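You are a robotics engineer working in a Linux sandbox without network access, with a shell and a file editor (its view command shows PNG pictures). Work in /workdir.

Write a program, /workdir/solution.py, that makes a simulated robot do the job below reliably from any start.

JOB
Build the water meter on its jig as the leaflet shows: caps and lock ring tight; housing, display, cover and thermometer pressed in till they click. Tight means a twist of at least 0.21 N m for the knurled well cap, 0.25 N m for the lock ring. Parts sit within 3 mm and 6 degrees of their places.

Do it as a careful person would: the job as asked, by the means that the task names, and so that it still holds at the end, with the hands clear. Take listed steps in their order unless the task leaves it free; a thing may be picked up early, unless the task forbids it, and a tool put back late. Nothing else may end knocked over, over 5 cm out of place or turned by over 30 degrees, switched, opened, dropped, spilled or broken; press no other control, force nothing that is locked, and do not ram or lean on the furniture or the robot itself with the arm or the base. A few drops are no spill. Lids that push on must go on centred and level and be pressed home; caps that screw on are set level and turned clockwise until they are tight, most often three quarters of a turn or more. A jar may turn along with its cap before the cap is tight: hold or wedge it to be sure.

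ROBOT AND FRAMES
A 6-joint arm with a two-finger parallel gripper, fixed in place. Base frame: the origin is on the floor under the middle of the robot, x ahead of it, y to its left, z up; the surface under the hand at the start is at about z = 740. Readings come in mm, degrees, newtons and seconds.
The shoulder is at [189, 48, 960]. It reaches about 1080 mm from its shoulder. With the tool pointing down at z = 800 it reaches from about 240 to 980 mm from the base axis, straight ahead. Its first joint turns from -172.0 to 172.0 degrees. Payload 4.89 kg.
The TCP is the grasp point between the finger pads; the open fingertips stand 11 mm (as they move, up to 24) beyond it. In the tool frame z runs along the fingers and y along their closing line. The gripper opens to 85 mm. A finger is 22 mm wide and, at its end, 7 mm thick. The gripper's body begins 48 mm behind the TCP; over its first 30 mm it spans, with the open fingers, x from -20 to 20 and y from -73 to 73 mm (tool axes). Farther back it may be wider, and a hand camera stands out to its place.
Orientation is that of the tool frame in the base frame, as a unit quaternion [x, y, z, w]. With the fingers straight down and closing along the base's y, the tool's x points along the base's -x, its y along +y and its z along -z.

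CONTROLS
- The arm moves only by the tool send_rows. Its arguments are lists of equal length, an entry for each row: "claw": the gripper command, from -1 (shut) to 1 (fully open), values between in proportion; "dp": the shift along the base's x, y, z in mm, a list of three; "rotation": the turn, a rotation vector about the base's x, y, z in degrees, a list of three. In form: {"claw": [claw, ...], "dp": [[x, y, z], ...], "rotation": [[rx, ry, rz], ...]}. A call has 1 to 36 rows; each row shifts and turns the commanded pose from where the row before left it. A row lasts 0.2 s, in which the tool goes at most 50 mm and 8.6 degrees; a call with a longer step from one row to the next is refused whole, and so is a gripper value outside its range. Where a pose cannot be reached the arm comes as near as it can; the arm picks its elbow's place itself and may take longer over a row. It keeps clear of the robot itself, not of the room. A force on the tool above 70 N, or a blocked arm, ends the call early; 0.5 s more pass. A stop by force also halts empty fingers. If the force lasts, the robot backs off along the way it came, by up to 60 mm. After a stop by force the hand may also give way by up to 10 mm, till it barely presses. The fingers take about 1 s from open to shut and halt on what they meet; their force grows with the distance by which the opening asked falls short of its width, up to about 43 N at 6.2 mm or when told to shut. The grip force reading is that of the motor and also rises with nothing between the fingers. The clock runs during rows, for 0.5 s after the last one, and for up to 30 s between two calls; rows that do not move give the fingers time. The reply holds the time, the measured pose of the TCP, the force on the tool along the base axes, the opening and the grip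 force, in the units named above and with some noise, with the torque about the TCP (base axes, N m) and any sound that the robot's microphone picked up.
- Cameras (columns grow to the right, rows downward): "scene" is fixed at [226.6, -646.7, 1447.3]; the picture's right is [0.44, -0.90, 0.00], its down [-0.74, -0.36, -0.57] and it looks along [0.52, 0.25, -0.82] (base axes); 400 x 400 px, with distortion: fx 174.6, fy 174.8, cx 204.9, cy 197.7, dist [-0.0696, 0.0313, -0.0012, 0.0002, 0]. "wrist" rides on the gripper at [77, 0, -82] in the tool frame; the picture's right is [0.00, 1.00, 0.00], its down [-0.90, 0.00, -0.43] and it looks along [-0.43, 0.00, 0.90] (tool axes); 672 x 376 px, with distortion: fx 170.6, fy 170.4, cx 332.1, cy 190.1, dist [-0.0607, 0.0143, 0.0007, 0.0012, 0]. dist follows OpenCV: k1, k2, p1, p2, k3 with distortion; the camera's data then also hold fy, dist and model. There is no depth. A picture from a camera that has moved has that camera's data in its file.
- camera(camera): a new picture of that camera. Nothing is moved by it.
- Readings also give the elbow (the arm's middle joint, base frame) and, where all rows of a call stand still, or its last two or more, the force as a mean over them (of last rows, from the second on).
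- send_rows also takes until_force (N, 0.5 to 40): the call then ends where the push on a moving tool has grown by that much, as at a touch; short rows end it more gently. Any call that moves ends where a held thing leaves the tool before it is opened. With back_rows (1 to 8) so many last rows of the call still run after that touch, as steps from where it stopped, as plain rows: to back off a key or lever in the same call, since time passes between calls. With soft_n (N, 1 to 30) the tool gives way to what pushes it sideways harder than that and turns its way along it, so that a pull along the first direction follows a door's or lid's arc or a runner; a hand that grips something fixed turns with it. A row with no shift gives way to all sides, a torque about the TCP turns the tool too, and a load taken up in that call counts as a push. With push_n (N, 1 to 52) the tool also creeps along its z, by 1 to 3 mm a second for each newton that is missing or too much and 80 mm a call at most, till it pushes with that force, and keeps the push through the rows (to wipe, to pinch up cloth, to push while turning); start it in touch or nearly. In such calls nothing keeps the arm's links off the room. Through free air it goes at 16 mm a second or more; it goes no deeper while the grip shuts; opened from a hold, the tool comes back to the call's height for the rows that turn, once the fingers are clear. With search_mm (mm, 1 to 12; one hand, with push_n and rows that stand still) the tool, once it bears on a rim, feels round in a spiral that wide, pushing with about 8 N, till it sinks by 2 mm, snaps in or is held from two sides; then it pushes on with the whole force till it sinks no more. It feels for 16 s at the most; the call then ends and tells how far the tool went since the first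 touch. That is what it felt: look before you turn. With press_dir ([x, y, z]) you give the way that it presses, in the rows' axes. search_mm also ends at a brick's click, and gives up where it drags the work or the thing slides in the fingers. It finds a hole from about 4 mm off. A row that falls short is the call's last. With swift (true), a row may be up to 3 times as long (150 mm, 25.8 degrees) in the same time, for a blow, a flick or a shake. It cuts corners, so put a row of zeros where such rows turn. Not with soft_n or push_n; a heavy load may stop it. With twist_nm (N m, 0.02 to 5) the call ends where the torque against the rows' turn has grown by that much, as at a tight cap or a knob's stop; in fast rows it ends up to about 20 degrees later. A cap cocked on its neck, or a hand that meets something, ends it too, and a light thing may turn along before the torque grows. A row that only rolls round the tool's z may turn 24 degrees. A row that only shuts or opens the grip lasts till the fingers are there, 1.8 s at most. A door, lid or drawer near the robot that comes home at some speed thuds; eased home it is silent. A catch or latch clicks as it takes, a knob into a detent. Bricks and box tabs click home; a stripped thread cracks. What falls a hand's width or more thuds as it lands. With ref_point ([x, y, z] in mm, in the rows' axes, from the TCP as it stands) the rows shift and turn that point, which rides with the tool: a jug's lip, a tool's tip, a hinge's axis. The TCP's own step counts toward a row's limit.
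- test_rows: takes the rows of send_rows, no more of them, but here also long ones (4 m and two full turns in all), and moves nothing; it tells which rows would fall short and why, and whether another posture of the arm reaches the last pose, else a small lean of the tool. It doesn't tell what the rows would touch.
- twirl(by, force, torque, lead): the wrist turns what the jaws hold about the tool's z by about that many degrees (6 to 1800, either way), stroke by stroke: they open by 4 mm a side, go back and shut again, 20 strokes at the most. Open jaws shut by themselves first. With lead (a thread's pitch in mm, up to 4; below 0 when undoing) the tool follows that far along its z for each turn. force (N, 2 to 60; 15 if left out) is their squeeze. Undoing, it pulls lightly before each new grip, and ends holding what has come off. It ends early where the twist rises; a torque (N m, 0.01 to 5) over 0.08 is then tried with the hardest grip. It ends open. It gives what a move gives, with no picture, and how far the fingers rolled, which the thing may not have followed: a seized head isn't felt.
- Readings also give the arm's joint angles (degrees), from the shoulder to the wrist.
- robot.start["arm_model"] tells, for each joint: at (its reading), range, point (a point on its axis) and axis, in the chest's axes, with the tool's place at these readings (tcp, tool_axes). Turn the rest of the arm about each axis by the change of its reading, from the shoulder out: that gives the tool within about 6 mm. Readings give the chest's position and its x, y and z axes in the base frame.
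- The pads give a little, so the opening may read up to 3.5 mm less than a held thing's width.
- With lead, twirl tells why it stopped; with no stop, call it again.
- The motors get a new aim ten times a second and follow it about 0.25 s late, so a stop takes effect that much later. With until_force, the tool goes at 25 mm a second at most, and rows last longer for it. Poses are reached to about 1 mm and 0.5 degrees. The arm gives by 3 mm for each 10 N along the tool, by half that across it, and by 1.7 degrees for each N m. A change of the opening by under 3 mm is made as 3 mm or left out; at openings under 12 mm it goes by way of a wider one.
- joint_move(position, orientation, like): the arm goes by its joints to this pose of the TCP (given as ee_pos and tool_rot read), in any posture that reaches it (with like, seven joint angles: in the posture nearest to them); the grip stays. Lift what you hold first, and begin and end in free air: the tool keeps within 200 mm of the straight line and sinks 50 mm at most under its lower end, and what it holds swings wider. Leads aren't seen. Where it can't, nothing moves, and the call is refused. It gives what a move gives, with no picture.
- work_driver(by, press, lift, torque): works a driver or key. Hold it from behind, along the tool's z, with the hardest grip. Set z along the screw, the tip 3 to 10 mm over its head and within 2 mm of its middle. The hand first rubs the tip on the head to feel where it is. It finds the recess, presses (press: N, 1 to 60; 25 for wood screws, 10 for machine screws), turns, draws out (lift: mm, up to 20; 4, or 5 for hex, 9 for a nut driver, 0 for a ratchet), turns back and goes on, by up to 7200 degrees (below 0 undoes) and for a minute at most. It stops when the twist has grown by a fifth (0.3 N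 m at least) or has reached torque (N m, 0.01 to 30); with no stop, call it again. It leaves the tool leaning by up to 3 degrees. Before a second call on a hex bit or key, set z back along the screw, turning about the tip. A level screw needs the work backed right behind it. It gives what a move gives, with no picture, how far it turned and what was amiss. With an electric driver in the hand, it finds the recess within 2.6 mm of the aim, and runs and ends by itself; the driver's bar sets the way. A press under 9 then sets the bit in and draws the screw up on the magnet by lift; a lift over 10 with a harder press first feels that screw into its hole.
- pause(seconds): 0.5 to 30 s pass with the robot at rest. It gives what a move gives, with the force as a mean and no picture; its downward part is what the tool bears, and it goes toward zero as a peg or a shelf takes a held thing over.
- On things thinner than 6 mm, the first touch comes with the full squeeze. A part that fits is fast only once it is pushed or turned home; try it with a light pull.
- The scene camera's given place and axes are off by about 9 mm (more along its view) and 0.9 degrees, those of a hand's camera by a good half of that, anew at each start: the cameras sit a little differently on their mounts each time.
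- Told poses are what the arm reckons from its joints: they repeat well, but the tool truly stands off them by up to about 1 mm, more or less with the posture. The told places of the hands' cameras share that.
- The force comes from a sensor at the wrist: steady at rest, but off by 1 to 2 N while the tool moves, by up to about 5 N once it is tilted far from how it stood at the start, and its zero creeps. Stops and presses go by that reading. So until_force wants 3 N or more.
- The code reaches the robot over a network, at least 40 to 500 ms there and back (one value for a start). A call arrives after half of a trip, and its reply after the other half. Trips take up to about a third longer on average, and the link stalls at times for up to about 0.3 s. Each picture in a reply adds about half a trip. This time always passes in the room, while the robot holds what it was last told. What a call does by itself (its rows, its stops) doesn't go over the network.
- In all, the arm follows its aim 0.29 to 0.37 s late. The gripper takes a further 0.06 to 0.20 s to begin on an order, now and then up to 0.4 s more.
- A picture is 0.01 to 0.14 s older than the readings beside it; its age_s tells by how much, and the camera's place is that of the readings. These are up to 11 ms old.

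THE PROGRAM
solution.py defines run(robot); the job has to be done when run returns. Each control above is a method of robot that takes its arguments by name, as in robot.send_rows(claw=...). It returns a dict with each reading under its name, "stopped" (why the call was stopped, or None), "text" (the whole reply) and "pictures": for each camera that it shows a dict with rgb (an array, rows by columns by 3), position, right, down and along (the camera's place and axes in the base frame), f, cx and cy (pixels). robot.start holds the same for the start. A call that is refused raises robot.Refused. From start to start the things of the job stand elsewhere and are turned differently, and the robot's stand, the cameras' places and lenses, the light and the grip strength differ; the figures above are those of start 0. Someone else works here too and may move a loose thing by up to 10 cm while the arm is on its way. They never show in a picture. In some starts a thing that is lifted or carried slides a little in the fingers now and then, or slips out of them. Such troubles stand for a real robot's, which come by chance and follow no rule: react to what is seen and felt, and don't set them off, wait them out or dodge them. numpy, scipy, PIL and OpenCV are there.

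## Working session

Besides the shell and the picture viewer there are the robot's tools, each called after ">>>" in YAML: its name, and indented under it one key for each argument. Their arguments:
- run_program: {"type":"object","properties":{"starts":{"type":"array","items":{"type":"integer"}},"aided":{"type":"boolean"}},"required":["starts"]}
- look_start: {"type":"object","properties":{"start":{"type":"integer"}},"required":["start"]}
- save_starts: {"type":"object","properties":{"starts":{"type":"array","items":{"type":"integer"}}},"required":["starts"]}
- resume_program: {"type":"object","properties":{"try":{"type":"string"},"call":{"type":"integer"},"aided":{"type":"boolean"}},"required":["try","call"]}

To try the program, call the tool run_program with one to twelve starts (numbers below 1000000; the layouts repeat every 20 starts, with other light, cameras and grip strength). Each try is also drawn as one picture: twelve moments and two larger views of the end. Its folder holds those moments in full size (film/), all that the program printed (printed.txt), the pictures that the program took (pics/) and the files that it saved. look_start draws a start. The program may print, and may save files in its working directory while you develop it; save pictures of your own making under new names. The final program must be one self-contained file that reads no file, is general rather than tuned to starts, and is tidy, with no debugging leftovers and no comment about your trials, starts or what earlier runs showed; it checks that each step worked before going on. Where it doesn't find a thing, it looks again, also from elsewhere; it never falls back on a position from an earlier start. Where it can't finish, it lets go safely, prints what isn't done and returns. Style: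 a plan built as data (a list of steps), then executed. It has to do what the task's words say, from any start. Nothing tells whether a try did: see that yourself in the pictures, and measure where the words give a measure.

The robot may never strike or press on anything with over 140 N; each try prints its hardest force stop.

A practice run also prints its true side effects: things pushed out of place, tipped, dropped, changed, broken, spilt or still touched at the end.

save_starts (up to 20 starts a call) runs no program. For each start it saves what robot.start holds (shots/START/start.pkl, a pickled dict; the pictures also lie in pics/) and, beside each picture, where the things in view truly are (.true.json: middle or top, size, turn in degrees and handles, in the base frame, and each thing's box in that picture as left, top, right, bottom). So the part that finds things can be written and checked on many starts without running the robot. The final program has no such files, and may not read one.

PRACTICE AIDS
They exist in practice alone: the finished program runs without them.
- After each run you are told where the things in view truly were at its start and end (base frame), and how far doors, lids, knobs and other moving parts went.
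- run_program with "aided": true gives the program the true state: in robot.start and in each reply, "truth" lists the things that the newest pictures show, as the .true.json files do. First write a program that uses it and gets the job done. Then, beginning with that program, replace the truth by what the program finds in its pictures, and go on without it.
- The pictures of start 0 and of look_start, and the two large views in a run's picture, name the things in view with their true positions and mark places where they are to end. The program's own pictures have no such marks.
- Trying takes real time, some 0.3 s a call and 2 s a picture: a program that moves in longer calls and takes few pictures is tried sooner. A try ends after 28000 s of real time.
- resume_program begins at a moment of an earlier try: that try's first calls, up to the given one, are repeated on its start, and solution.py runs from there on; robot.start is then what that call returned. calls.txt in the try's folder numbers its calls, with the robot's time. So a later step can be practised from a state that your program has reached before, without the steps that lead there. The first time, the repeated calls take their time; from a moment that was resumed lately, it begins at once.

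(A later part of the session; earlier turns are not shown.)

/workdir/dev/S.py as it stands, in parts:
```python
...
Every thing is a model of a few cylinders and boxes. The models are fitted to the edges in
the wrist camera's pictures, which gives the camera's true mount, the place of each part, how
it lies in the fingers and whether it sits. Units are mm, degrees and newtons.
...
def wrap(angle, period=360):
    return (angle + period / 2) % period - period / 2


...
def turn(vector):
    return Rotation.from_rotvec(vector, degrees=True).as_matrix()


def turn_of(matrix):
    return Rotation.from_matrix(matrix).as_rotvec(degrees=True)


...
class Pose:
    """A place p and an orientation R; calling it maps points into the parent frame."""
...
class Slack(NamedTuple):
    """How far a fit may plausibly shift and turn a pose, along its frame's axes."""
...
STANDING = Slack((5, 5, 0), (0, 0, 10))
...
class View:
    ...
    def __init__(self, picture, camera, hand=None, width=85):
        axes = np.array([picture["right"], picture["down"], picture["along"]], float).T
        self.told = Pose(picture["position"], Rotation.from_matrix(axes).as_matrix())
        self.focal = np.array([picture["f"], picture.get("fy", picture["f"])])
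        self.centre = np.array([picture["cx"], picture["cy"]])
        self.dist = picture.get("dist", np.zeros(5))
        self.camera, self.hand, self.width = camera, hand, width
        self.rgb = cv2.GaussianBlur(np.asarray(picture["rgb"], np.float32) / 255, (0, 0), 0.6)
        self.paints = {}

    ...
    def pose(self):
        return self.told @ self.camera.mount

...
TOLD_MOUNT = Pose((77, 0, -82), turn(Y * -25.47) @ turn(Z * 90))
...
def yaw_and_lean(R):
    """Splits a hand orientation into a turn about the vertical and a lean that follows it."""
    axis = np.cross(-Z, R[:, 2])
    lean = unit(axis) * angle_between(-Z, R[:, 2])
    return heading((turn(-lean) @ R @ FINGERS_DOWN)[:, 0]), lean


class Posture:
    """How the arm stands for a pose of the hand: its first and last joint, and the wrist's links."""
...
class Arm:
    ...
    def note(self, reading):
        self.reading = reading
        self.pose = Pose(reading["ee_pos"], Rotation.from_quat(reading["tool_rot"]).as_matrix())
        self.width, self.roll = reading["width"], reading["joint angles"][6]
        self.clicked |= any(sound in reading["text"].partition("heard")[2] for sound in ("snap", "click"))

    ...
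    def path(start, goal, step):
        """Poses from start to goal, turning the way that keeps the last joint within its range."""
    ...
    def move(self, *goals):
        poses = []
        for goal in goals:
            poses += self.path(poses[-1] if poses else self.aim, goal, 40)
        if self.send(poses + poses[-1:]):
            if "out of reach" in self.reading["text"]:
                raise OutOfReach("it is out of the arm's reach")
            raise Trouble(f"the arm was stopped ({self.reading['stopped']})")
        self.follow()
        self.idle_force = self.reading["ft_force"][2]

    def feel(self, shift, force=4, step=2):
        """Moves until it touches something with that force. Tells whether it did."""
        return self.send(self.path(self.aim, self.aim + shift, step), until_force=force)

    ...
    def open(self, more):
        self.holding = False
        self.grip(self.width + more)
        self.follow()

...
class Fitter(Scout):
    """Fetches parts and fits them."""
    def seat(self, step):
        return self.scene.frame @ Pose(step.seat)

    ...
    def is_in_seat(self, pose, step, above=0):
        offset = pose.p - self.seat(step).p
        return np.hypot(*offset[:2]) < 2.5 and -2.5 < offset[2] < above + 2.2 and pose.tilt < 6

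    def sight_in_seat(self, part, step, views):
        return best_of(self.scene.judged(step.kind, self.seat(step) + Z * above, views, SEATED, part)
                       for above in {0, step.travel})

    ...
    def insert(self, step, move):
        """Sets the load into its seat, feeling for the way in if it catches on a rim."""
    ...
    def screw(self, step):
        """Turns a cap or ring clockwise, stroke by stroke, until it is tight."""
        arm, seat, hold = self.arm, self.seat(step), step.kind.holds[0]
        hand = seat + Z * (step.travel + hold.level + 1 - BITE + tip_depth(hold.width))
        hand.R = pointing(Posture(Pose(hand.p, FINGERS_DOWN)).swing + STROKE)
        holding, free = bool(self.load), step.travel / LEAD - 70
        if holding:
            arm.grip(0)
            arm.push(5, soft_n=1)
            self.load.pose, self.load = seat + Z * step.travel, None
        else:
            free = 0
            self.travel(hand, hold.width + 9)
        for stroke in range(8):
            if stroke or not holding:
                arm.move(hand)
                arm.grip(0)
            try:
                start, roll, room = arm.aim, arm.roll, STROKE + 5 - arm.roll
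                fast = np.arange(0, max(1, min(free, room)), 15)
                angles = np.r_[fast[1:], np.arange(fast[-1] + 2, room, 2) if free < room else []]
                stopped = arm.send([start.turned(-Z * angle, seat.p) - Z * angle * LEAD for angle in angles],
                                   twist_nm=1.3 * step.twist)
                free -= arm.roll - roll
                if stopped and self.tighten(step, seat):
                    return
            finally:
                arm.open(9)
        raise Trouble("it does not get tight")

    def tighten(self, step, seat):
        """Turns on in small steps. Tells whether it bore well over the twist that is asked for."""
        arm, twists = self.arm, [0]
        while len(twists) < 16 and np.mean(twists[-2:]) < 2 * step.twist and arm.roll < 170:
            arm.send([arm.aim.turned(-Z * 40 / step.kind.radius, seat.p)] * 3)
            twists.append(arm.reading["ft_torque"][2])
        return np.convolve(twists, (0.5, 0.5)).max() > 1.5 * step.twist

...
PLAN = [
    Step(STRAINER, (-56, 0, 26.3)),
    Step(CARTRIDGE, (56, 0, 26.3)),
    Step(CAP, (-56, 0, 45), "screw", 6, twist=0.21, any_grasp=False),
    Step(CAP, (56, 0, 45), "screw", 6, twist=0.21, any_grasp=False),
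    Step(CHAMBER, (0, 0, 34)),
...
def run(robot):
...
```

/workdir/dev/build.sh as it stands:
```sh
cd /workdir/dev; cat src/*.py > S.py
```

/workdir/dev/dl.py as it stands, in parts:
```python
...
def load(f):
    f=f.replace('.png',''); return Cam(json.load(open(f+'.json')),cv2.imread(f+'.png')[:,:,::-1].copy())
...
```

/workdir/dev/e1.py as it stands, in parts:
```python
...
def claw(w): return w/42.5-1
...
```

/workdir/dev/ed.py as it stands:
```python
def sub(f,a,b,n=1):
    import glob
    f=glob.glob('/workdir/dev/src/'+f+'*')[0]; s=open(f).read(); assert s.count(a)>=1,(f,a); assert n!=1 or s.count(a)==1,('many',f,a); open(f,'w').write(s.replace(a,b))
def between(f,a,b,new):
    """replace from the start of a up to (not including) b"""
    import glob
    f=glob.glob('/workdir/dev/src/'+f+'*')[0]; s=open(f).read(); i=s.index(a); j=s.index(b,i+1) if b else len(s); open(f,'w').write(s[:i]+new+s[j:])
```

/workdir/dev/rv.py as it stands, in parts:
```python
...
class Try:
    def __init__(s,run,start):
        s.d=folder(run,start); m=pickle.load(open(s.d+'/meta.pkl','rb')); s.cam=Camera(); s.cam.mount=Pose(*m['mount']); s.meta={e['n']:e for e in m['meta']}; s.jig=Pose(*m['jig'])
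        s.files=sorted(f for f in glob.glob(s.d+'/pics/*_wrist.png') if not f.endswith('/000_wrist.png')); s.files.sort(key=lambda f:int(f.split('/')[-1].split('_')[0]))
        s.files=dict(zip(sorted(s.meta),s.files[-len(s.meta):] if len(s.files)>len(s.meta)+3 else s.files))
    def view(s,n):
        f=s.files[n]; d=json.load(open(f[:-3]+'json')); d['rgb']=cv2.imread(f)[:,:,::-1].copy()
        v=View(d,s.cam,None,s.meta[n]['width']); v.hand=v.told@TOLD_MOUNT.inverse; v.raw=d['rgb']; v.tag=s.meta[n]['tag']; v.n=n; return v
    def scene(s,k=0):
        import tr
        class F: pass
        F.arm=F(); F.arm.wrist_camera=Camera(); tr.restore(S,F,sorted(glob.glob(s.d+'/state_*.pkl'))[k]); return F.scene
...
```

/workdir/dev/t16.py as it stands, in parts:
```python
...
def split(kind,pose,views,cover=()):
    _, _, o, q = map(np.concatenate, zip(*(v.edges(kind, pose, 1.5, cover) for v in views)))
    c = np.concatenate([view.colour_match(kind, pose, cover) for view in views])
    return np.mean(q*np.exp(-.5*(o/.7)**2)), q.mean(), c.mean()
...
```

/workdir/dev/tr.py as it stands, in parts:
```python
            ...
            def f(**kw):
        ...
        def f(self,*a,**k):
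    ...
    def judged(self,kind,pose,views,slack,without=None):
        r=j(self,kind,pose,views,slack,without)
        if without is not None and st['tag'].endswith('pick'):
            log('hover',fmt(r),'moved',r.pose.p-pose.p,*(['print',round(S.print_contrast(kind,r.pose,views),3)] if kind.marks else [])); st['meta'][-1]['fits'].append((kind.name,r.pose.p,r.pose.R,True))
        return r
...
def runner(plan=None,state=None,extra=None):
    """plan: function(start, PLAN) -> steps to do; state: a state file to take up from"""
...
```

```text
ValueError: too many values to unpack (expected 3)

start 157: the program crashed; ended at 48 s after 29 calls; force stops 0; side effects: none; picture: runs/018_start157/film.png
truly, at the start (base frame, mm): mesh strainer middle [674.0, -78.0, 763.0], turned 85.0 degrees; non-return cartridge middle [774.0, -41.0, 763.0], turned 142.0 degrees; measuring chamber middle [660.0, -149.0, 763.0], turned 154.0 degrees; impeller middle [636.0, 89.0, 771.0], turned -124.0 degrees; drive magnet middle [502.0, -411.0, 744.0], turned -39.0 degrees; bowl seal middle [704.0, 111.0, 752.0], turned -140.0 degrees; sealing bell middle [765.0, 55.0, 759.0], turned 40.0 degrees; shield ring middle [414.0, -438.0, 750.0], turned -134.0 degrees; lithium cell middle [280.0, -292.0, 757.0], turned 7.0 degrees; lithium cell middle [301.0, -322.0, 757.0], turned -95.0 degrees; meter circuit board middle [188.0, -445.0, 759.0], turned -132.0 degrees; knurled well cap middle [831.0, -85.0, 751.0], turned 176.0 degrees; knurled well cap middle [762.0, -94.0, 755.0], turned -50.0 degrees; lock ring middle [559.0, -16.0, 756.0], turned 135.0 degrees; head housing middle [319.0, -464.0, 763.0], turned 64.0 degrees; display block middle [236.0,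 -333.0, 752.0], turned 118.0 degrees
truly, at the end (base frame, mm): mesh strainer middle [674.0, -78.0, 763.0], turned 85.0 degrees; non-return cartridge middle [774.0, -41.0, 763.0], turned 142.0 degrees; measuring chamber middle [660.0, -149.0, 763.0], turned 154.0 degrees; impeller middle [636.0, 89.0, 771.0], turned -124.0 degrees; drive magnet middle [502.0, -411.0, 744.0], turned -39.0 degrees; bowl seal middle [704.0, 111.0, 752.0], turned -140.0 degrees; sealing bell middle [765.0, 55.0, 759.0], turned 40.0 degrees; shield ring middle [414.0, -438.0, 750.0], turned -134.0 degrees; lithium cell middle [280.0, -292.0, 757.0], turned 7.0 degrees; lithium cell middle [301.0, -322.0, 757.0], turned -95.0 degrees; meter circuit board middle [188.0, -445.0, 759.0], turned -132.0 degrees; knurled well cap middle [831.0, -85.0, 751.0], turned 176.0 degrees; knurled well cap middle [762.0, -94.0, 755.0], turned -50.0 degrees; lock ring middle [559.0, -16.0, 756.0], turned 135.0 degrees; head housing middle [319.0, -464.0, 763.0], turned 64.0 degrees; display block middle [236.0, -333.0, 752.0], turned 118.0 degrees
Traceback (most recent call last):
  File "/workdir/dev/tr.py", line 108, in run
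    else: S.run(spy)
          ~~~~~^^^^^
  File "/workdir/dev/S.py", line 1624, in run
    fitter.take_bearings([step.kind for step in PLAN])
    ~~~~~~~~~~~~~~~~~~~~^^^^^^^^^^^^^^^^^^^^^^^^^^^^^^
  File "/workdir/dev/tr.py", line 46, in f
    try: r=g(self,*a,**k)
           ~^^^^^^^^^^^^^
  File "/workdir/dev/S.py", line 1287, in take_bearings
    scene.assign([find for kind in scene.lost_kinds() if kind.stands
    ~~~~~~~~~~~~^^^^^^^^^^^^^^^^^^^^^^^^^^^^^^^^^^^^^^^^^^^^^^^^^^^^
  File "/workdir/dev/tr.py", line 80, in assign
    before={id(p) for p in self.parts if p.pose}; asg(self,finds,least)
                                                  ~~~^^^^^^^^^^^^^^^^^^
  File "/workdir/dev/S.py", line 942, in assign
    for score, kind, pose in sorted(finds, key=lambda find: -find.score):
        ^^^^^^^^^^^^^^^^^
ValueError: too many values to unpack (expected 3)

start 159: the program crashed; ended at 41 s after 29 calls; force stops 0; side effects: none; picture: runs/018_start159/film.png
truly, at the start (base frame, mm): mesh strainer middle [954.0, -123.0, 763.0], turned -30.0 degrees; non-return cartridge middle [1030.0, -107.0, 763.0], turned 52.0 degrees; measuring chamber middle [944.0, -62.0, 763.0], turned 28.0 degrees; impeller middle [943.0, -172.0, 771.0], turned 161.0 degrees; drive magnet middle [450.0, -346.0, 744.0], turned -92.0 degrees; sealing bell middle [888.0, -13.0, 759.0], turned -127.0 degrees; shield ring middle [604.0, -380.0, 750.0], turned 44.0 degrees; lithium cell middle [552.0, -370.0, 757.0], turned 174.0 degrees; lithium cell middle [579.0, -624.0, 753.0], turned 97.0 degrees; meter circuit board middle [441.0, -472.0, 759.0], turned -135.0 degrees; knurled well cap middle [890.0, -127.0, 755.0], turned 146.0 degrees; knurled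 well cap middle [1078.0, -47.0, 755.0], turned -84.0 degrees; lock ring middle [813.0, -55.0, 756.0], turned -30.0 degrees; head housing middle [607.0, -504.0, 763.0], turned -21.0 degrees; display block middle [589.0, -300.0, 749.0], turned 154.0 degrees; head cover middle [529.0, -560.0, 764.0], turned -135.0 degrees
truly, at the end (base frame, mm): measuring chamber middle [944.0, -62.0, 763.0], turned 28.0 degrees; impeller middle [943.0, -172.0, 771.0], turned 161.0 degrees; drive magnet middle [450.0, -346.0, 744.0], turned -92.0 degrees; bowl seal middle [946.0, 81.0, 752.0], turned -137.0 degrees; sealing bell middle [888.0, -13.0, 759.0], turned -127.0 degrees; shield ring middle [604.0, -380.0, 750.0], turned 44.0 degrees; lithium cell middle [552.0, -370.0, 757.0], turned 174.0 degrees; lithium cell middle [579.0, -624.0, 753.0], turned 97.0 degrees; meter circuit board middle [441.0, -472.0, 759.0], turned -135.0 degrees; knurled well cap middle [890.0, -127.0, 755.0], turned 146.0 degrees; knurled well cap middle [1078.0, -47.0, 755.0], turned -84.0 degrees; lock ring middle [813.0, -55.0, 756.0], turned -30.0 degrees; head housing middle [607.0, -504.0, 763.0], turned -21.0 degrees; display block middle [589.0, -300.0, 749.0], turned 154.0 degrees; head cover middle [529.0, -560.0, 764.0], turned -135.0 degrees; plug-in thermometer middle [502.0, -497.0, 751.0], turned 127.0 degrees
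Traceback (most recent call last):
  File "/workdir/dev/tr.py", line 108, in run
    else: S.run(spy)
          ~~~~~^^^^^
  File "/workdir/dev/S.py", line 1624, in run
    fitter.take_bearings([step.kind for step in PLAN])
    ~~~~~~~~~~~~~~~~~~~~^^^^^^^^^^^^^^^^^^^^^^^^^^^^^^
  File "/workdir/dev/tr.py", line 46, in f
    try: r=g(self,*a,**k)
           ~^^^^^^^^^^^^^
  File "/workdir/dev/S.py", line 1287, in take_bearings
    scene.assign([find for kind in scene.lost_kinds() if kind.stands
    ~~~~~~~~~~~~^^^^^^^^^^^^^^^^^^^^^^^^^^^^^^^^^^^^^^^^^^^^^^^^^^^^
  File "/workdir/dev/tr.py", line 80, in assign
    before={id(p) for p in self.parts if p.pose}; asg(self,finds,least)
                                                  ~~~^^^^^^^^^^^^^^^^^^
  File "/workdir/dev/S.py", line 942, in assign
    for score, kind, pose in sorted(finds, key=lambda find: -find.score):
        ^^^^^^^^^^^^^^^^^
ValueError: too many values to unpack (expected 3)

start 144: the program crashed; ended at 54 s after 30 calls; force stops 0; side effects: none; picture: runs/018_start144/film.png
truly, at the start (base frame, mm): mesh strainer middle [881.0, -300.0, 759.0], turned 152.0 degrees; non-return cartridge middle [868.0, -250.0, 763.0], turned 133.0 degrees; measuring chamber middle [752.0, -221.0, 763.0], turned 31.0 degrees; impeller middle [810.0, -247.0, 771.0], turned 61.0 degrees; drive magnet middle [338.0, -471.0, 748.0], turned -59.0 degrees; bowl seal middle [821.0, -14.0, 752.0], turned -135.0 degrees; sealing bell middle [776.0, -119.0, 759.0], turned 106.0 degrees; shield ring middle [493.0, -528.0, 750.0], turned -102.0 degrees; lithium cell middle [465.0, -393.0, 753.0], turned -44.0 degrees; lithium cell middle [266.0, -536.0, 757.0], turned 148.0 degrees; meter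 circuit board middle [302.0, -585.0, 759.0], turned -133.0 degrees; knurled well cap middle [991.0, -172.0, 751.0], turned -162.0 degrees; knurled well cap middle [938.0, -119.0, 755.0], turned 128.0 degrees; lock ring middle [869.0, -162.0, 756.0], turned -61.0 degrees; head housing middle [455.0, -604.0, 763.0], turned -133.0 degrees; display block middle [507.0, -424.0, 748.0], turned -35.0 degrees
truly, at the end (base frame, mm): mesh strainer middle [881.0, -300.0, 759.0], turned 152.0 degrees; non-return cartridge middle [868.0, -250.0, 763.0], turned 133.0 degrees; measuring chamber middle [752.0, -221.0, 763.0], turned 31.0 degrees; impeller middle [810.0, -247.0, 771.0], turned 61.0 degrees; drive magnet middle [338.0, -471.0, 748.0], turned -59.0 degrees; bowl seal middle [821.0, -14.0, 752.0], turned -135.0 degrees; sealing bell middle [776.0, -119.0, 759.0], turned 106.0 degrees; shield ring middle [493.0, -528.0, 750.0], turned -102.0 degrees; lithium cell middle [465.0, -393.0, 753.0], turned -44.0 degrees; meter circuit board middle [302.0, -585.0, 759.0], turned -133.0 degrees; knurled well cap middle [991.0, -172.0, 751.0], turned -162.0 degrees; knurled well cap middle [938.0, -119.0, 755.0], turned 128.0 degrees; lock ring middle [869.0, -162.0, 756.0], turned -61.0 degrees; head housing middle [455.0, -604.0, 763.0], turned -133.0 degrees; display block middle [507.0, -424.0, 748.0], turned -35.0 degrees; head cover middle [393.0, -670.0, 764.0], turned -133.0 degrees
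Traceback (most recent call last):
  File "/workdir/dev/tr.py", line 108, in run
    else: S.run(spy)
          ~~~~~^^^^^
  File "/workdir/dev/S.py", line 1624, in run
    fitter.take_bearings([step.kind for step in PLAN])
    ~~~~~~~~~~~~~~~~~~~~^^^^^^^^^^^^^^^^^^^^^^^^^^^^^^
  File "/workdir/dev/tr.py", line 46, in f
    try: r=g(self,*a,**k)
           ~^^^^^^^^^^^^^
  File "/workdir/dev/S.py", line 1287, in take_bearings
    scene.assign([find for kind in scene.lost_kinds() if kind.stands
    ~~~~~~~~~~~~^^^^^^^^^^^^^^^^^^^^^^^^^^^^^^^^^^^^^^^^^^^^^^^^^^^^
  File "/workdir/dev/tr.py", line 80, in assign
    before={id(p) for p in self.parts if p.pose}; asg(self,finds,least)
                                                  ~~~^^^^^^^^^^^^^^^^^^
  File "/workdir/dev/S.py", line 942, in assign
    for score, kind, pose in sorted(finds, key=lambda find: -find.score):
        ^^^^^^^^^^^^^^^^^
ValueError: too many values to unpack (expected 3)

start 145: the program crashed; ended at 44 s after 29 calls; force stops 0; side effects: none; picture: runs/018_start145/film.png
truly, at the start (base frame, mm): mesh strainer middle [903.0, -52.0, 763.0], turned 80.0 degrees; non-return cartridge middle [810.0, -125.0, 763.0], turned 36.0 degrees; measuring chamber middle [876.0, -140.0, 763.0], turned -38.0 degrees; impeller middle [1061.0, -142.0, 767.0], turned -121.0 degrees; drive magnet middle [537.0, -451.0, 748.0], turned -84.0 degrees; bowl seal middle [908.0, 42.0, 752.0], turned -138.0 degrees; sealing bell middle [841.0, -19.0, 759.0], turned -138.0 degrees; shield ring middle [596.0, -463.0, 750.0], turned -147.0 degrees; lithium cell middle [573.0, -425.0, 757.0], turned 71.0 degrees; lithium cell middle [704.0, -479.0, 753.0], turned 117.0 degrees; meter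 circuit board middle [435.0, -549.0, 759.0], turned -135.0 degrees; knurled well cap middle [934.0, -102.0, 755.0], turned 143.0 degrees; knurled well cap middle [1001.0, -54.0, 755.0], turned 142.0 degrees; lock ring middle [775.0, -80.0, 756.0], turned -138.0 degrees; head housing middle [608.0, -593.0, 763.0], turned -50.0 degrees; display block middle [465.0, -449.0, 752.0], turned -19.0 degrees
truly, at the end (base frame, mm): mesh strainer middle [903.0, -52.0, 763.0], turned 80.0 degrees; non-return cartridge middle [810.0, -125.0, 763.0], turned 36.0 degrees; measuring chamber middle [876.0, -140.0, 763.0], turned -38.0 degrees; impeller middle [1061.0, -142.0, 767.0], turned -121.0 degrees; drive magnet middle [537.0, -451.0, 748.0], turned -84.0 degrees; bowl seal middle [908.0, 42.0, 752.0], turned -138.0 degrees; sealing bell middle [841.0, -19.0, 759.0], turned -138.0 degrees; shield ring middle [596.0, -463.0, 750.0], turned -147.0 degrees; lithium cell middle [573.0, -425.0, 757.0], turned 71.0 degrees; lithium cell middle [704.0, -479.0, 753.0], turned 117.0 degrees; meter circuit board middle [435.0, -549.0, 759.0], turned -135.0 degrees; knurled well cap middle [934.0, -102.0, 755.0], turned 143.0 degrees; knurled well cap middle [1001.0, -54.0, 755.0], turned 142.0 degrees; lock ring middle [775.0, -80.0, 756.0], turned -138.0 degrees; head housing middle [608.0, -593.0, 763.0], turned -50.0 degrees; display block middle [465.0, -449.0, 752.0], turned -19.0 degrees
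Traceback (most recent call last):
  File "/workdir/dev/tr.py", line 108, in run
    else: S.run(spy)
          ~~~~~^^^^^
  File "/workdir/dev/S.py", line 1624, in run
    fitter.take_bearings([step.kind for step in PLAN])
    ~~~~~~~~~~~~~~~~~~~~^^^^^^^^^^^^^^^^^^^^^^^^^^^^^^
  File "/workdir/dev/tr.py", line 46, in f
    try: r=g(self,*a,**k)
           ~^^^^^^^^^^^^^
  File "/workdir/dev/S.py", line 1287, in take_bearings
    scene.assign([find for kind in scene.lost_kinds() if kind.stands
    ~~~~~~~~~~~~^^^^^^^^^^^^^^^^^^^^^^^^^^^^^^^^^^^^^^^^^^^^^^^^^^^^
  File "/workdir/dev/tr.py", line 80, in assign
    before={id(p) for p in self.parts if p.pose}; asg(self,finds,least)
                                                  ~~~^^^^^^^^^^^^^^^^^^
  File "/workdir/dev/S.py", line 942, in assign
    for score, kind, pose in sorted(finds, key=lambda find: -find.score):
        ^^^^^^^^^^^^^^^^^
ValueError: too many values to unpack (expected 3)

start 154: the program crashed; ended at 48 s after 30 calls; force stops 0; side effects: none; picture: runs/018_start154/film.png
truly, at the start (base frame, mm): mesh strainer middle [778.0, 38.0, 763.0], turned -19.0 degrees; non-return cartridge middle [596.0, -95.0, 759.0], turned -167.0 degrees; measuring chamber middle [815.0, -77.0, 763.0], turned -150.0 degrees; impeller middle [766.0, -46.0, 771.0], turned -133.0 degrees; drive magnet middle [319.0, -352.0, 748.0], turned -139.0 degrees; bowl seal middle [755.0, 98.0, 752.0], turned -120.0 degrees; sealing bell middle [711.0, 20.0, 759.0], turned -120.0 degrees; shield ring middle [466.0, -443.0, 750.0], turned -139.0 degrees; lithium cell middle [373.0, -310.0, 757.0], turned -42.0 degrees; lithium cell middle [439.0, -283.0, 753.0], turned 0.0 degrees; meter circuit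 board middle [256.0, -453.0, 759.0], turned -139.0 degrees; knurled well cap middle [652.0, 54.0, 751.0], turned 55.0 degrees; knurled well cap middle [867.0, 19.0, 755.0], turned 146.0 degrees; lock ring middle [666.0, -58.0, 756.0], turned -120.0 degrees; head housing middle [406.0, -489.0, 763.0], turned -139.0 degrees; display block middle [241.0, -342.0, 748.0], turned -119.0 degrees
truly, at the end (base frame, mm): mesh strainer middle [778.0, 38.0, 763.0], turned -19.0 degrees; non-return cartridge middle [596.0, -95.0, 759.0], turned -167.0 degrees; measuring chamber middle [815.0, -77.0, 763.0], turned -150.0 degrees; impeller middle [766.0, -46.0, 771.0], turned -133.0 degrees; drive magnet middle [319.0, -352.0, 748.0], turned -139.0 degrees; bowl seal middle [755.0, 98.0, 752.0], turned -120.0 degrees; sealing bell middle [711.0, 20.0, 759.0], turned -120.0 degrees; shield ring middle [466.0, -443.0, 750.0], turned -139.0 degrees; lithium cell middle [373.0, -310.0, 757.0], turned -42.0 degrees; lithium cell middle [439.0, -283.0, 753.0], turned 0.0 degrees; meter circuit board middle [256.0, -453.0, 759.0], turned -139.0 degrees; knurled well cap middle [652.0, 54.0, 751.0], turned 55.0 degrees; knurled well cap middle [867.0, 19.0, 755.0], turned 146.0 degrees; lock ring middle [666.0, -58.0, 756.0], turned -120.0 degrees; head housing middle [406.0, -489.0, 763.0], turned -139.0 degrees; display block middle [241.0, -342.0, 748.0], turned -119.0 degrees
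Traceback (most recent call last):
  File "/workdir/dev/tr.py", line 108, in run
    else: S.run(spy)
          ~~~~~^^^^^
  File "/workdir/dev/S.py", line 1624, in run
    fitter.take_bearings([step.kind for step in PLAN])
    ~~~~~~~~~~~~~~~~~~~~^^^^^^^^^^^^^^^^^^^^^^^^^^^^^^
  File "/workdir/dev/tr.py", line 46, in f
    try: r=g(self,*a,**k)
           ~^^^^^^^^^^^^^
  File "/workdir/dev/S.py", line 1287, in take_bearings
    scene.assign([find for kind in scene.lost_kinds() if kind.stands
    ~~~~~~~~~~~~^^^^^^^^^^^^^^^^^^^^^^^^^^^^^^^^^^^^^^^^^^^^^^^^^^^^
  File "/workdir/dev/tr.py", line 80, in assign
    before={id(p) for p in self.parts if p.pose}; asg(self,finds,least)
                                                  ~~~^^^^^^^^^^^^^^^^^^
  File "/workdir/dev/S.py", line 942, in assign
    for score, kind, pose in sorted(finds, key=lambda find: -find.score):
        ^^^^^^^^^^^^^^^^^
ValueError: too many values to unpack (expected 3)
```

```bash
cd /workdir/dev; python3 - <<'EOF'
from ed import *
sub('d_','for score, kind, pose in sorted(finds','for score, kind, pose, _ in sorted(finds')
s=open('tr.py').read()
s=s.replace('''            else: S.run(spy)
        finally:''','''            else: S.run(spy)
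        except Exception as e:
            open('error.txt','w').write(traceback.format_exc()); print('CRASH',repr(e)[:100])
        finally:''')
open('tr.py','w').write(s)
EOF
sh build.sh
cat > mock.py <<'EOF'
"""smoke test: mock.py run start [bearings] -- replays the nearest recorded pictures"""
import sys,os,glob,json,cv2,numpy as np,time
sys.path.insert(0,'/workdir/dev')
import S,tr
from S import *
d=glob.glob(f'/workdir/runs/{int(sys.argv[1]):03d}_start{sys.argv[2]}')[0]
def pic(f):
    p=json.load(open(f[:-3]+'json')); p['rgb']=cv2.imread(f)[:,:,::-1].copy(); return p
files=sorted(glob.glob(d+'/pics/*_wrist.png')); J=[json.load(open(f[:-3]+'json')) for f in files]
H=[Pose(j['position'],Rotation.from_matrix(np.array([j['right'],j['down'],j['along']]).T).as_matrix())@TOLD_MOUNT.inverse for j in J]
class R:
    class Refused(Exception): pass
    def __init__(s):
        s.pose=H[0]; s.w=85; s.t=0; s.start=s.read(); s.start['pictures']=dict(wrist=pic(files[0]),scene=pic(files[0].replace('wrist','scene')))
    def read(s,stop=None,text=''):
        return {'ee_pos':s.pose.p.tolist(),'tool_rot':Rotation.from_matrix(s.pose.R).as_quat().tolist(),'width':s.w,'joint angles':[0]*6+[float(wrap(Posture(s.pose).swing-yaw_and_lean(s.pose.R)[0]))],'text':text,'stopped':stop,'ft_force':[0,0,0],'ft_torque':[0,0,0.7],'clock':s.t}
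    def send_rows(s,claw,dp,rotation,**o):
        assert len(dp)<=36; s.t+=1
        for a,b in zip(dp,rotation):
            assert np.linalg.norm(a)<=50 and np.linalg.norm(b)<=24,(a,b)
            s.pose=Pose(s.pose.p+a,turn(np.array(b))@s.pose.R)
        w=(claw[-1]+1)*42.5
        s.w=w+4 if 0<w<s.w-3 and len(dp)==3 else s.w if w==0 or (len(dp)!=3 and abs(w+4-s.w)<.1) else w
        return s.read('stopped by: touch' if 'until_force' in o or 'twist_nm' in o and np.random.rand()<.3 else None,'heard: snap' if o.get('push_n',0)>20 else '')
    def camera(s,camera):
        k=np.argmin([np.linalg.norm(h.p-s.pose.p)+np.linalg.norm(turn_of(h.R@s.pose.R.T)) for h in H])
        return dict(s.read(),pictures={'wrist':pic(files[k])})
w=f'/tmp/mock/x_start{sys.argv[2]}'; os.makedirs(w,exist_ok=True); os.chdir(w); os.system('rm -f *')
t0=time.time(); tr.runner(plan=(lambda s,P:[]) if 'bearings' in sys.argv else None)(R()); print(sys.argv[1:],round(time.time()-t0),'s', open('error.txt').read()[-1500:] if os.path.exists('error.txt') else '')
EOF
(timeout 570 python3 mock.py 18 148 bearings > o1.txt 2>&1 &); timeout 570 python3 mock.py 17 130; cat o1.txt; grep -a "^ *==\|!!\|assign" /tmp/mock/x_start130/trace.txt | cut -c1-200 | head -60
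```

```text
['18', '148', 'bearings'] 142 s 
 assign>0.50 strainer:0.60 cartridge:0.60 cap:0.73 cap:0.72 chamber:0.77 impeller:0.61 seal:0.80 magnet:0.67 bell:0.67 ring:0.82 ring:0.67 housing:0.62 cell:0.78 cell:0.74 board:0.72 block:0.83 cover:
  assign>0.38 thermometer:0.49
  assign>0.22
== mesh strainer real 60 cpu 60 rss 248
== non-return cartridge real 61 cpu 62 rss 248
== knurled well cap real 63 cpu 64 rss 248
== knurled well cap real 64 cpu 65 rss 248
== measuring chamber real 65 cpu 67 rss 248
  !! it is not in its seat
 assign>0.38
  assign>0.38
  assign>0.38
  assign>0.38
   assign>0.38 chamber:0.75
  assign>0.22
  !! it is not in its seat
 assign>0.38
  assign>0.38
  assign>0.38
  assign>0.38
   assign>0.38 chamber:0.75
  assign>0.22
  !! it is not in its seat
 assign>0.38
  assign>0.38
  assign>0.38
  assign>0.38
   assign>0.38 chamber:0.75
  assign>0.22
  !! it is not in its seat
 assign>0.38
  assign>0.38
  assign>0.38
  assign>0.38
   assign>0.38 chamber:0.75
  assign>0.22
  !! it is not in its seat
 assign>0.38
  assign>0.38
```

```bash
cd /workdir/dev; cat > t31.py <<'EOF'
"""check-picture and hover scores with the current models: t31.py run:start ..."""
from rv import *
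import tr
for a in sys.argv[1:]:
    t=Try(*a.split(':')); st=sorted(glob.glob(t.d+'/state_*.pkl')); out=[]; hov=[]
    for k,step in enumerate(PLAN):
        if k+1>=len(st): break
        lo,hi=(int(x[-8:-4]) for x in st[k:k+2])
        sc=t.scene(k); f=Fitter.__new__(Fitter); f.scene=sc
        after=t.scene(k+1); part=[p for p,q in zip(sc.parts,after.parts) if q.seated and not p.seated]
        if not part: break
        part=part[0]
        ns=[n for n,e in t.meta.items() if lo<n<=hi and e['tag'].endswith('pick') and e['fits']]
        if ns:
            kk,p,R,_=t.meta[ns[-1]]['fits'][0]; e=Pose(p,R)
            h=sc.judged(step.kind,e,[t.view(ns[-1])],STANDING if e.tilt<1 else Slack((2,2,.5),(1,1,4)),part); hs=f'{h.score:.2f}'
        else: hs='-'
        ns=[n for n,e in t.meta.items() if lo<n<=hi and e['tag'].endswith('check')]
        part.pose=f.seat(step)
        r=f.sight_in_seat(part,step,[t.view(ns[-1])])
        out.append(f'{step.kind.name.split()[-1][:4]} {hs}/{r.score:.2f}'+('' if f.is_in_seat(r.pose,step) else '!'))
    print(a,*out,sep='|',flush=True)
EOF
python3 t31.py 17:122 17:126 17:128 17:130 17:133 17:137 16:102 16:106 16:107 16:108 16:116 16:117
```

```text
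17:122|stra 0.43/0.28|cart 0.60/0.37|cap 0.54/0.46|cap 0.57/0.42|cham 0.57/0.57|impe 0.44/0.34|seal 0.53/0.36|magn 0.39/0.36|bell 0.50/0.48|ring 0.68/0.60|ring 0.53/0.54|hous 0.50/0.47|cell 0.50/0.53|cell 0.42/0.51|boar 0.49/0.44|bloc 0.70/0.68|ther 0.49/0.57|cove 0.58/0.50
17:126|stra 0.48/0.32|cart 0.58/0.35|cap 0.53/0.48|cap 0.53/0.41!|cham 0.58/0.56!|impe 0.36/0.44|seal 0.57/0.28|magn 0.40/0.33|bell 0.50/0.43|ring 0.68/0.59|ring 0.52/0.51|hous 0.49/0.40|cell 0.55/0.58|cell 0.55/0.53|boar 0.54/0.47|bloc 0.70/0.65|ther 0.53/0.52|cove 0.55/0.48
17:128|stra 0.35/0.26|cart 0.55/0.35|cap 0.53/0.45!|cap 0.54/0.36|cham 0.61/0.52|impe 0.42/0.36|seal 0.56/0.34|magn 0.39/0.37|bell 0.46/0.39|ring 0.62/0.58|ring 0.52/0.47|hous 0.46/0.46|cell 0.56/0.49|cell 0.48/0.47|boar 0.47/0.42|bloc 0.67/0.64|ther 0.51/0.46|cove 0.54/0.46
17:130|stra 0.44/0.30|cart 0.56/0.43|cap 0.66/0.53|cap 0.61/0.49|cham 0.60/0.57!|impe 0.42/0.38|seal 0.61/0.35|magn 0.49/0.34|bell 0.54/0.47|ring 0.71/0.63|ring 0.62/0.65|hous 0.55/0.57|cell 0.64/0.55|cell 0.67/0.60|boar 0.57/0.46|bloc 0.68/0.66|ther 0.50/0.62|cove 0.60/0.49
17:133|stra 0.23/0.33|cart 0.58/0.36|cap 0.55/0.53|cap 0.56/0.48|cham 0.63/0.61|impe 0.45/0.40|seal 0.61/0.33|magn 0.29/0.38|bell 0.51/0.48|ring 0.57/0.62|ring 0.58/0.57|hous 0.56/0.54|cell 0.59/0.52|cell 0.51/0.49|boar 0.55/0.51|bloc 0.73/0.63|ther 0.51/0.56|cove 0.56/0.52
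17:137|stra 0.55/0.30|cart 0.63/0.48|cap 0.59/0.50|cap 0.45/0.46|cham 0.63/0.54|impe 0.40/0.34|seal 0.62/0.32|magn 0.47/0.42!|bell 0.53/0.45|ring 0.63/0.62|ring 0.54/0.48|hous 0.53/0.52|cell 0.60/0.54|cell 0.52/0.52|boar 0.56/0.50|bloc 0.67/0.67
16:102
16:106|stra 0.00/0.22|cart 0.00/0.38|cap 0.00/0.38!|cap 0.00/0.42|cham 0.00/0.60
16:107
16:108|stra 0.00/0.32|cart 0.00/0.35|cap 0.00/0.51|cap 0.00/0.50|cham 0.00/0.65|impe 0.00/0.43|seal 0.00/0.42|magn 0.00/0.40!|bell 0.00/0.48|ring 0.00/0.63|ring 0.00/0.33!|hous 0.00/0.57
16:116|stra 0.00/0.26|cart 0.00/0.38|cap 0.00/0.49|cap 0.00/0.48|cham 0.00/0.55
16:117|stra 0.00/0.36|cart 0.00/0.42|cap 0.00/0.53|cap 0.00/0.51|cham 0.00/0.58|impe 0.00/0.40|seal 0.00/0.38|magn 0.00/0.35|bell 0.00/0.45|ring 0.00/0.61|ring 0.00/0.53|hous 0.00/0.56
```

```bash
cd /workdir/dev; sed -i "s/('' if f.is_in_seat(r.pose,step) else '!'))/('' if f.is_in_seat(r.pose,step) else '!')+f' z{r.pose.p[2]-f.seat(step).p[2]:.1f} t{r.pose.tilt:.0f}')/" t31.py; python3 t31.py 17:122 17:126 17:128 17:130 17:133 17:137 16:108
```

```text
17:122|stra 0.43/0.28 z0.1 t1|cart 0.60/0.37 z-1.1 t0|cap 0.54/0.46 z0.7 t2|cap 0.57/0.42 z0.1 t3|cham 0.57/0.57 z-0.7 t1|impe 0.44/0.34 z0.7 t1|seal 0.53/0.36 z-0.5 t4|magn 0.39/0.36 z-2.5 t0|bell 0.50/0.48 z1.0 t1|ring 0.68/0.60 z-0.2 t1|ring 0.53/0.54 z0.1 t3|hous 0.50/0.47 z-0.5 t1|cell 0.50/0.53 z0.8 t0|cell 0.42/0.51 z-0.1 t1|boar 0.49/0.44 z0.8 t1|bloc 0.70/0.68 z0.8 t0|ther 0.49/0.57 z0.4 t1|cove 0.58/0.50 z-0.8 t1
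17:126|stra 0.48/0.32 z0.7 t2|cart 0.58/0.35 z0.4 t1|cap 0.53/0.48 z-0.0 t2|cap 0.53/0.41! z2.4 t1|cham 0.58/0.56! z-1.0 t3|impe 0.36/0.44 z-0.0 t1|seal 0.57/0.28 z-1.7 t3|magn 0.40/0.33 z-1.3 t0|bell 0.50/0.43 z1.2 t1|ring 0.68/0.59 z-0.2 t1|ring 0.52/0.51 z-0.3 t1|hous 0.49/0.40 z-0.3 t0|cell 0.55/0.58 z0.9 t0|cell 0.55/0.53 z-0.1 t0|boar 0.54/0.47 z0.2 t2|bloc 0.70/0.65 z1.5 t1|ther 0.53/0.52 z0.8 t2|cove 0.55/0.48 z-1.1 t1
17:128|stra 0.35/0.26 z0.0 t1|cart 0.55/0.35 z-0.9 t1|cap 0.53/0.45! z2.4 t2|cap 0.54/0.36 z-0.9 t2|cham 0.61/0.52 z-0.4 t2|impe 0.42/0.36 z0.8 t1|seal 0.56/0.34 z-0.6 t5|magn 0.39/0.37 z-2.1 t1|bell 0.46/0.39 z0.4 t1|ring 0.62/0.58 z-0.0 t0|ring 0.52/0.47 z-0.2 t1|hous 0.46/0.46 z-1.2 t1|cell 0.56/0.49 z1.5 t1|cell 0.48/0.47 z0.3 t1|boar 0.47/0.42 z-0.0 t1|bloc 0.67/0.64 z1.4 t1|ther 0.51/0.46 z-0.8 t3|cove 0.54/0.46 z-1.0 t1
17:130|stra 0.44/0.30 z1.1 t1|cart 0.56/0.43 z-0.5 t0|cap 0.66/0.53 z0.1 t2|cap 0.61/0.49 z1.2 t2|cham 0.60/0.57! z-1.0 t3|impe 0.42/0.38 z0.2 t0|seal 0.61/0.35 z-1.2 t5|magn 0.49/0.34 z0.1 t1|bell 0.54/0.47 z-1.3 t2|ring 0.71/0.63 z-0.3 t0|ring 0.62/0.65 z-1.0 t1|hous 0.55/0.57 z-0.0 t1|cell 0.64/0.55 z1.1 t1|cell 0.67/0.60 z-0.9 t1|boar 0.57/0.46 z0.4 t1|bloc 0.68/0.66 z2.2 t0|ther 0.50/0.62 z-0.2 t2|cove 0.60/0.49 z-0.5 t0
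17:133|stra 0.23/0.33 z1.5 t1|cart 0.58/0.36 z0.3 t0|cap 0.55/0.53 z0.2 t1|cap 0.56/0.48 z0.8 t0|cham 0.63/0.61 z-1.0 t1|impe 0.45/0.40 z-0.3 t0|seal 0.61/0.33 z-1.1 t2|magn 0.29/0.38 z-0.3 t1|bell 0.51/0.48 z-0.8 t1|ring 0.57/0.62 z-0.4 t1|ring 0.58/0.57 z-0.1 t3|hous 0.56/0.54 z-0.5 t0|cell 0.59/0.52 z0.3 t1|cell 0.51/0.49 z-0.6 t0|boar 0.55/0.51 z0.6 t1|bloc 0.73/0.63 z1.7 t1|ther 0.51/0.56 z-0.4 t1|cove 0.56/0.52 z-0.8 t1
17:137|stra 0.55/0.30 z0.2 t1|cart 0.63/0.48 z0.2 t1|cap 0.59/0.50 z1.2 t1|cap 0.45/0.46 z2.2 t3|cham 0.63/0.54 z-0.4 t2|impe 0.40/0.34 z-1.2 t1|seal 0.62/0.32 z-0.1 t1|magn 0.47/0.42! z-2.8 t1|bell 0.53/0.45 z0.4 t2|ring 0.63/0.62 z-0.2 t0|ring 0.54/0.48 z-0.3 t2|hous 0.53/0.52 z-0.4 t1|cell 0.60/0.54 z0.1 t1|cell 0.52/0.52 z-0.8 t1|boar 0.56/0.50 z0.5 t0|bloc 0.67/0.67 z1.2 t1
16:108|stra 0.00/0.32 z-0.9 t1|cart 0.00/0.35 z-1.3 t1|cap 0.00/0.51 z-0.1 t1|cap 0.00/0.50 z0.2 t0|cham 0.00/0.65 z-1.7 t3|impe 0.00/0.43 z0.8 t1|seal 0.00/0.42 z-0.8 t0|magn 0.00/0.40! z-2.8 t1|bell 0.00/0.48 z-0.9 t1|ring 0.00/0.63 z-0.3 t1|ring 0.00/0.33! z2.9 t1|hous 0.00/0.57 z-0.6 t1
```

```bash
cd /workdir/dev; python3 - <<'EOF'
from ed import *
sub('g_','''        offset = pose.p - self.seat(step).p
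        return np.hypot''','''        offset = pose(Z * step.kind.height / 2) - self.seat(step)(Z * step.kind.height / 2)
        return np.hypot''')
s=open('mock.py').read()
s=s.replace("for h in H])\n        return dict(s.read(),pic","+3*abs(i-s.k-1) for i,h in enumerate(H)]); s.k=k\n        return dict(s.read(),pic").replace("s.t=0;","s.t=0; s.k=0;")
open('mock.py','w').write(s)
EOF
sh build.sh; (timeout 500 python3 mock.py 18 159 bearings > o1.txt 2>&1 &); timeout 500 python3 mock.py 17 122; cat o1.txt; grep -a "^ *==\|!!" /tmp/mock/x_start122/trace.txt | cut -c1-200 | head -60; grep -ah "assign\|^part" /tmp/mock/x_start159/trace.txt | cut -c1-300
```

```text
drive magnet: there is no room to take it
drive magnet: it is not where it was
drive magnet: it is not where it was
drive magnet: it is not where it was
drive magnet: it is not where it was
drive magnet: it is not where it was
drive magnet: it is not where it was
Stopped: the drive magnet could not be fitted.
Not done: drive magnet, sealing bell, lock ring, shield ring, head housing, lithium cell, lithium cell, meter circuit board, display block, plug-in thermometer, head cover
['17', '122'] 284 s 
['18', '159', 'bearings'] 157 s 
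== mesh strainer real 166 cpu 155 rss 261
== non-return cartridge real 168 cpu 157 rss 261
== knurled well cap real 170 cpu 159 rss 261
== knurled well cap real 172 cpu 162 rss 261
== measuring chamber real 173 cpu 164 rss 261
== impeller real 175 cpu 166 rss 261
== bowl seal real 176 cpu 168 rss 261
== drive magnet real 178 cpu 170 rss 261
  !! there is no room to take it
  !! it is not where it was
  !! it is not where it was
  !! it is not where it was
  !! it is not where it was
  !! it is not where it was
  !! it is not where it was
 !! the drive magnet could not be fitted
 assign>0.50 strainer:0.62 cartridge:0.65 cap:0.77 cap:0.73 chamber:0.81 impeller:0.59 seal:0.78 magnet:0.53 bell:0.69 ring:0.78 ring:0.67 housing:0.70 cell:0.76 board:0.68 cover:0.70 holder:0.71
  assign>0.38 cell:0.50
  assign>0.38 block:0.73
  assign>0.38 thermometer:0.52
  assign>0.22
part mesh strainer [-251.7    1.6    4. ] y-0 t0.0
part non-return cartridge [-317.3   44.3    4. ] y-0 t0.0
part knurled well cap [-204.2  -41.1    4. ] y-0 t0.0
part knurled well cap [-393.5   36.     4. ] y-0 t0.0
part measuring chamber [-288.6  -49.     4. ] y-0 t0.0
part impeller [-209.7   27.9    4. ] y-0 t0.0
part bowl seal [-391.4 -148.    10. ] y-0 t0.0
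part drive magnet [ 261.4 -196.8    0. ] y-0 t0.0
part sealing bell [-283.4 -123.3    4. ] y-0 t0.0
part lock ring [-201.2 -146.1    4. ] y-0 t0.0
part shield ring [177.1 -63.8   4. ] y-0 t0.0
part head housing [262.2  26.1   4. ] y114 t0.0
part lithium cell [ 206.1 -107.9    4. ] y-0 t0.0
part lithium cell [367.3  91.1   0. ] y0 t0.0
part meter circuit board [ 356.9 -114.9   14. ] y-0 t0.0
part display block [ 135.7 -129.3    2.9] y-71 t37.0
part plug-in thermometer [335.7 -72.1  11. ] y-14 t90.0
part head cover [357.2   9.9   4. ] y0 t0.0
part thermometer holder [ 192.3 -139.     4. ] y-0 t0.0
```

```bash
cd /workdir/dev; grep -ah "assign\|^part\|^jig" /tmp/mock/x_start122/trace.txt | cut -c1-300 | head -32; grep -a "^part" ../runs/017_start122/trace.txt | grep -a "magn\|hold\|therm"; grep -a -A8 "== drive magnet" ../runs/017_start122/trace.txt | cut -c1-200
```

```text
 assign>0.50 cartridge:0.70 cap:0.64 cap:0.59 chamber:0.72 seal:0.60 bell:0.65 ring:0.74 ring:0.60 housing:0.53 board:0.56 block:0.78 cover:0.70 holder:0.64
  assign>0.38 strainer:0.56
  assign>0.38 impeller:0.50
  assign>0.38 magnet:0.56
  assign>0.38 cell:0.58
  assign>0.38 cell:0.56
  assign>0.38 thermometer:0.53
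  assign>0.22
jig [ 668.5 -335.3  740. ] -134.99976043422748 mount [ 1.2 -7.7  1.7] [ 0.2 -0.2 -0. ] leaflet [-156.9  146.3   -0. ] y-6 t63.0
part mesh strainer [-262.1    2.5    4. ] y-0 t0.0
part non-return cartridge [-303.5  -27.3    4. ] y-0 t0.0
part knurled well cap [-373.6  -84.5    4. ] y-0 t0.0
part knurled well cap [-279.9 -166.7    4. ] y-0 t0.0
part measuring chamber [-203.   -51.3    4. ] y-0 t0.0
part impeller [-296.7  -93.3    4. ] y0 t0.0
part bowl seal [-359.7 -173.7   10. ] y-0 t0.0
part drive magnet [ 382.2 -114.4   13.4] y1 t95.2
part sealing bell [-181.5   23.6    4. ] y0 t0.0
part lock ring [-180.8 -157.9    4. ] y-0 t0.0
part shield ring [263.  -80.5   4. ] y0 t0.0
part head housing [245.9  13.4   4. ] y163 t0.0
part lithium cell [ 186.8 -197.7    0. ] y0 t0.0
part lithium cell [247.   87.3  -0. ] y0 t0.0
part meter circuit board [ 356.8 -114.7   14. ] y-0 t0.0
part display block [189.1 -88.8   4. ] y133 t0.0
part plug-in thermometer [ 247.1 -208.     7. ] y-102 t90.0
part head cover [356.9  10.3   4. ] y-0 t0.0
part thermometer holder [ 192.1 -138.8    4. ] y-0 t0.0
 assign>0.38 magnet:0.60
 assign>0.38 magnet:0.75
 assign>0.38 magnet:0.75
 assign>0.38 magnet:0.74
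part drive magnet [132.7 -44.5   0. ] y0 t0.0
part plug-in thermometer [ 247.1 -208.2    7.5] y-20 t90.2
part thermometer holder [ 192.1 -138.8    4. ] y-0 t0.0
== drive magnet real 1580
 plan -> c3.9 g2.3 w17.2 [lean0 yaw-90 +14]->[lean0 yaw1 +10] True
 pick
  #224 t532.9 17r [125.8 -44.1  93.6] F [ 0.3 -0.2 -0.2] Tz 0.02 w 30.7 q 84 
  #225 t534.2 3r [126.4 -44.2  50.2] F [0.4 0.7 0.2] Tz 0.01 w 30.7 q 84 
  #226 pic TRUE [133.1 -44.5][0. 9.] y-105 t0
  hover <drive magnet 0.42 [132.9 -44.5   0. ] y0 t0.0> moved [-0.2 -0.2 -0. ]
  #227 t535.5 2r [126.  -44.5  36. ] F [-0.4 -0.8  1.1] Tz 0.02 w 30.7 q 84 
  #228 t536.9 3r until_force=5 [126.1 -44.5  26.1] F [0.  0.  1.1] Tz 0.01 w 30.7 q 84 
```

```bash
cd /workdir/dev; cat t14.py; cat t23.py | head -50
```

```text
"""offline survey test: scores of true and false finds"""
from rv import *
run=sys.argv[1]
for s in sys.argv[2:]:
    t=Try(run,s); V=[t.view(n) for n,e in t.meta.items() if e['tag'].strip()=='take_bearings'][1:14]
    T={}
    for v in V:
        for x in t.meta[v.n]['truth']: T[x['name'],tuple(np.round(np.array(x['centre'])/4))]=x
    sc=Scene(t.jig@Pose((0,60,0))); sc.find_furniture(V); out=[]
    for k in {st.kind for st in PLAN}|{HOLDER}:
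        tt=[x for x in T.values() if x['name']==k.name]
        F=list(sc.upright_finds(k,V,sc.bench,BENCH_HALF)) if k.stands else []
        if not tt: continue
        if any(x['tilt']>20 for x in tt): F+=list(sc.toppled_finds(k,V,sc.bench,BENCH_HALF))
        near=lambda f,x:np.linalg.norm(f.middle-x['centre'])<4
        good=[max([f.score for f in F if near(f,x)]+[0]) for x in tt]; bad=max([f.score for f in F if not any(np.linalg.norm(f.middle-x['centre'])<15 for x in tt) and sc.is_free(k,f.pose)]+[0])
        if min(good)<SURE or bad>.35: out.append(f"{k.name.split()[-1] if 'ring' not in k.name else k.name[:4]} {min(good):.2f}/{bad:.2f}")
    print(s,*sorted(out),sep=' | ',flush=True)
"""close-look test set: triples of look_round pictures with a loose part near their focus"""
from t16 import *
import os,time
def build():
    C=[]
    for d in sorted(glob.glob('/workdir/runs/01[5-9]_start*')+glob.glob('/workdir/runs/02*_start*')):
        run,s=d.split('/')[-1].split('_start')
        try: t=Try(run,s); sc=t.scene(); assert sc.trays
        except Exception: continue
        ns=[n for n,e in t.meta.items() if e['tag'].endswith(('look_round','flip'))]; seen=set()
        for i in range(0,len(ns)-2,3):
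            g=ns[i:i+3]
            if g[2]-g[0]>12: continue
            V=[json.load(open(t.files[n][:-3]+'json')) for n in g]
            P=np.array([v['position'] for v in V]); focus=P[1]+sc.frame.R@np.array([0,65,0]); 
            for x in truths(t,g):
                k=KN.get(x['name']); key=(x['name'],x['tilt']//20,*np.round(np.array(x['centre'])/8))
                if k and k.holds and np.hypot(*(x['centre']-focus)[:2])<40 and x['foot_top_z'][0]<762 and key not in seen:
                    seen.add(key); C.append((run,s,g,x,focus))
    pickle.dump(C,open('close.pkl','wb')); return C
def case(c):
    run,s,g,x,focus=c; t=Try(run,s); sc=t.scene(); sc.parts=[p for p in sc.parts if p.pose and p.kind.name!=x['name'] and np.linalg.norm(p.middle-x['centre'])>p.kind.radius+6]
    f=Fitter.__new__(Fitter); f.scene=sc; return f,[t.view(n) for n in g],KN[x['name']]
if __name__=='__main__':
    C=build() if 'build' in sys.argv else pickle.load(open('close.pkl','rb')); ims=[]
    for c in C:
        x=c[3]
        if ('odd' in sys.argv)!=(x['tilt']>20): continue
        if len(sys.argv)>2 and not any(a in x['name'] or a=='build' for a in sys.argv[2:]): continue
        f,V,k=case(c); t0=time.time(); F=[a for a in f.scene.inspect(k,c[4],V) if f.scene.is_free(k,a.pose)]
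        if not F: print(c[0],c[1],k.name,'nothing'); continue
        b=best_of(F); d=np.linalg.norm(b.middle-x['centre']); ok=d<4 and abs(b.pose.tilt-x['tilt'])<12
        rival=max([a.score for a in F if np.linalg.norm(a.middle-b.middle)>5 or angle_between(a.pose.R[:,2],b.pose.R[:,2])>30]+[0])
        print(c[0],c[1],f'{k.name[-11:]:11} true t{x["tilt"]:3} -> t{b.pose.tilt:3.0f} d{d:4.1f} s{b.score:.2f} rival {rival:.2f} {time.time()-t0:.1f}s','' if ok else 'BAD',flush=True)
        if not ok or 'odd' in sys.argv:
            size=max(50,2.6*max(k.radius,k.height/2)); ims.append(label(crop(V[1],x['centre'],size,size/170,[(k,b.pose)],up=Z),f'{c[1]} {b.score:.2f}'))
    if ims: dl.save('a.png',dl.grid(ims[:36],9))
```

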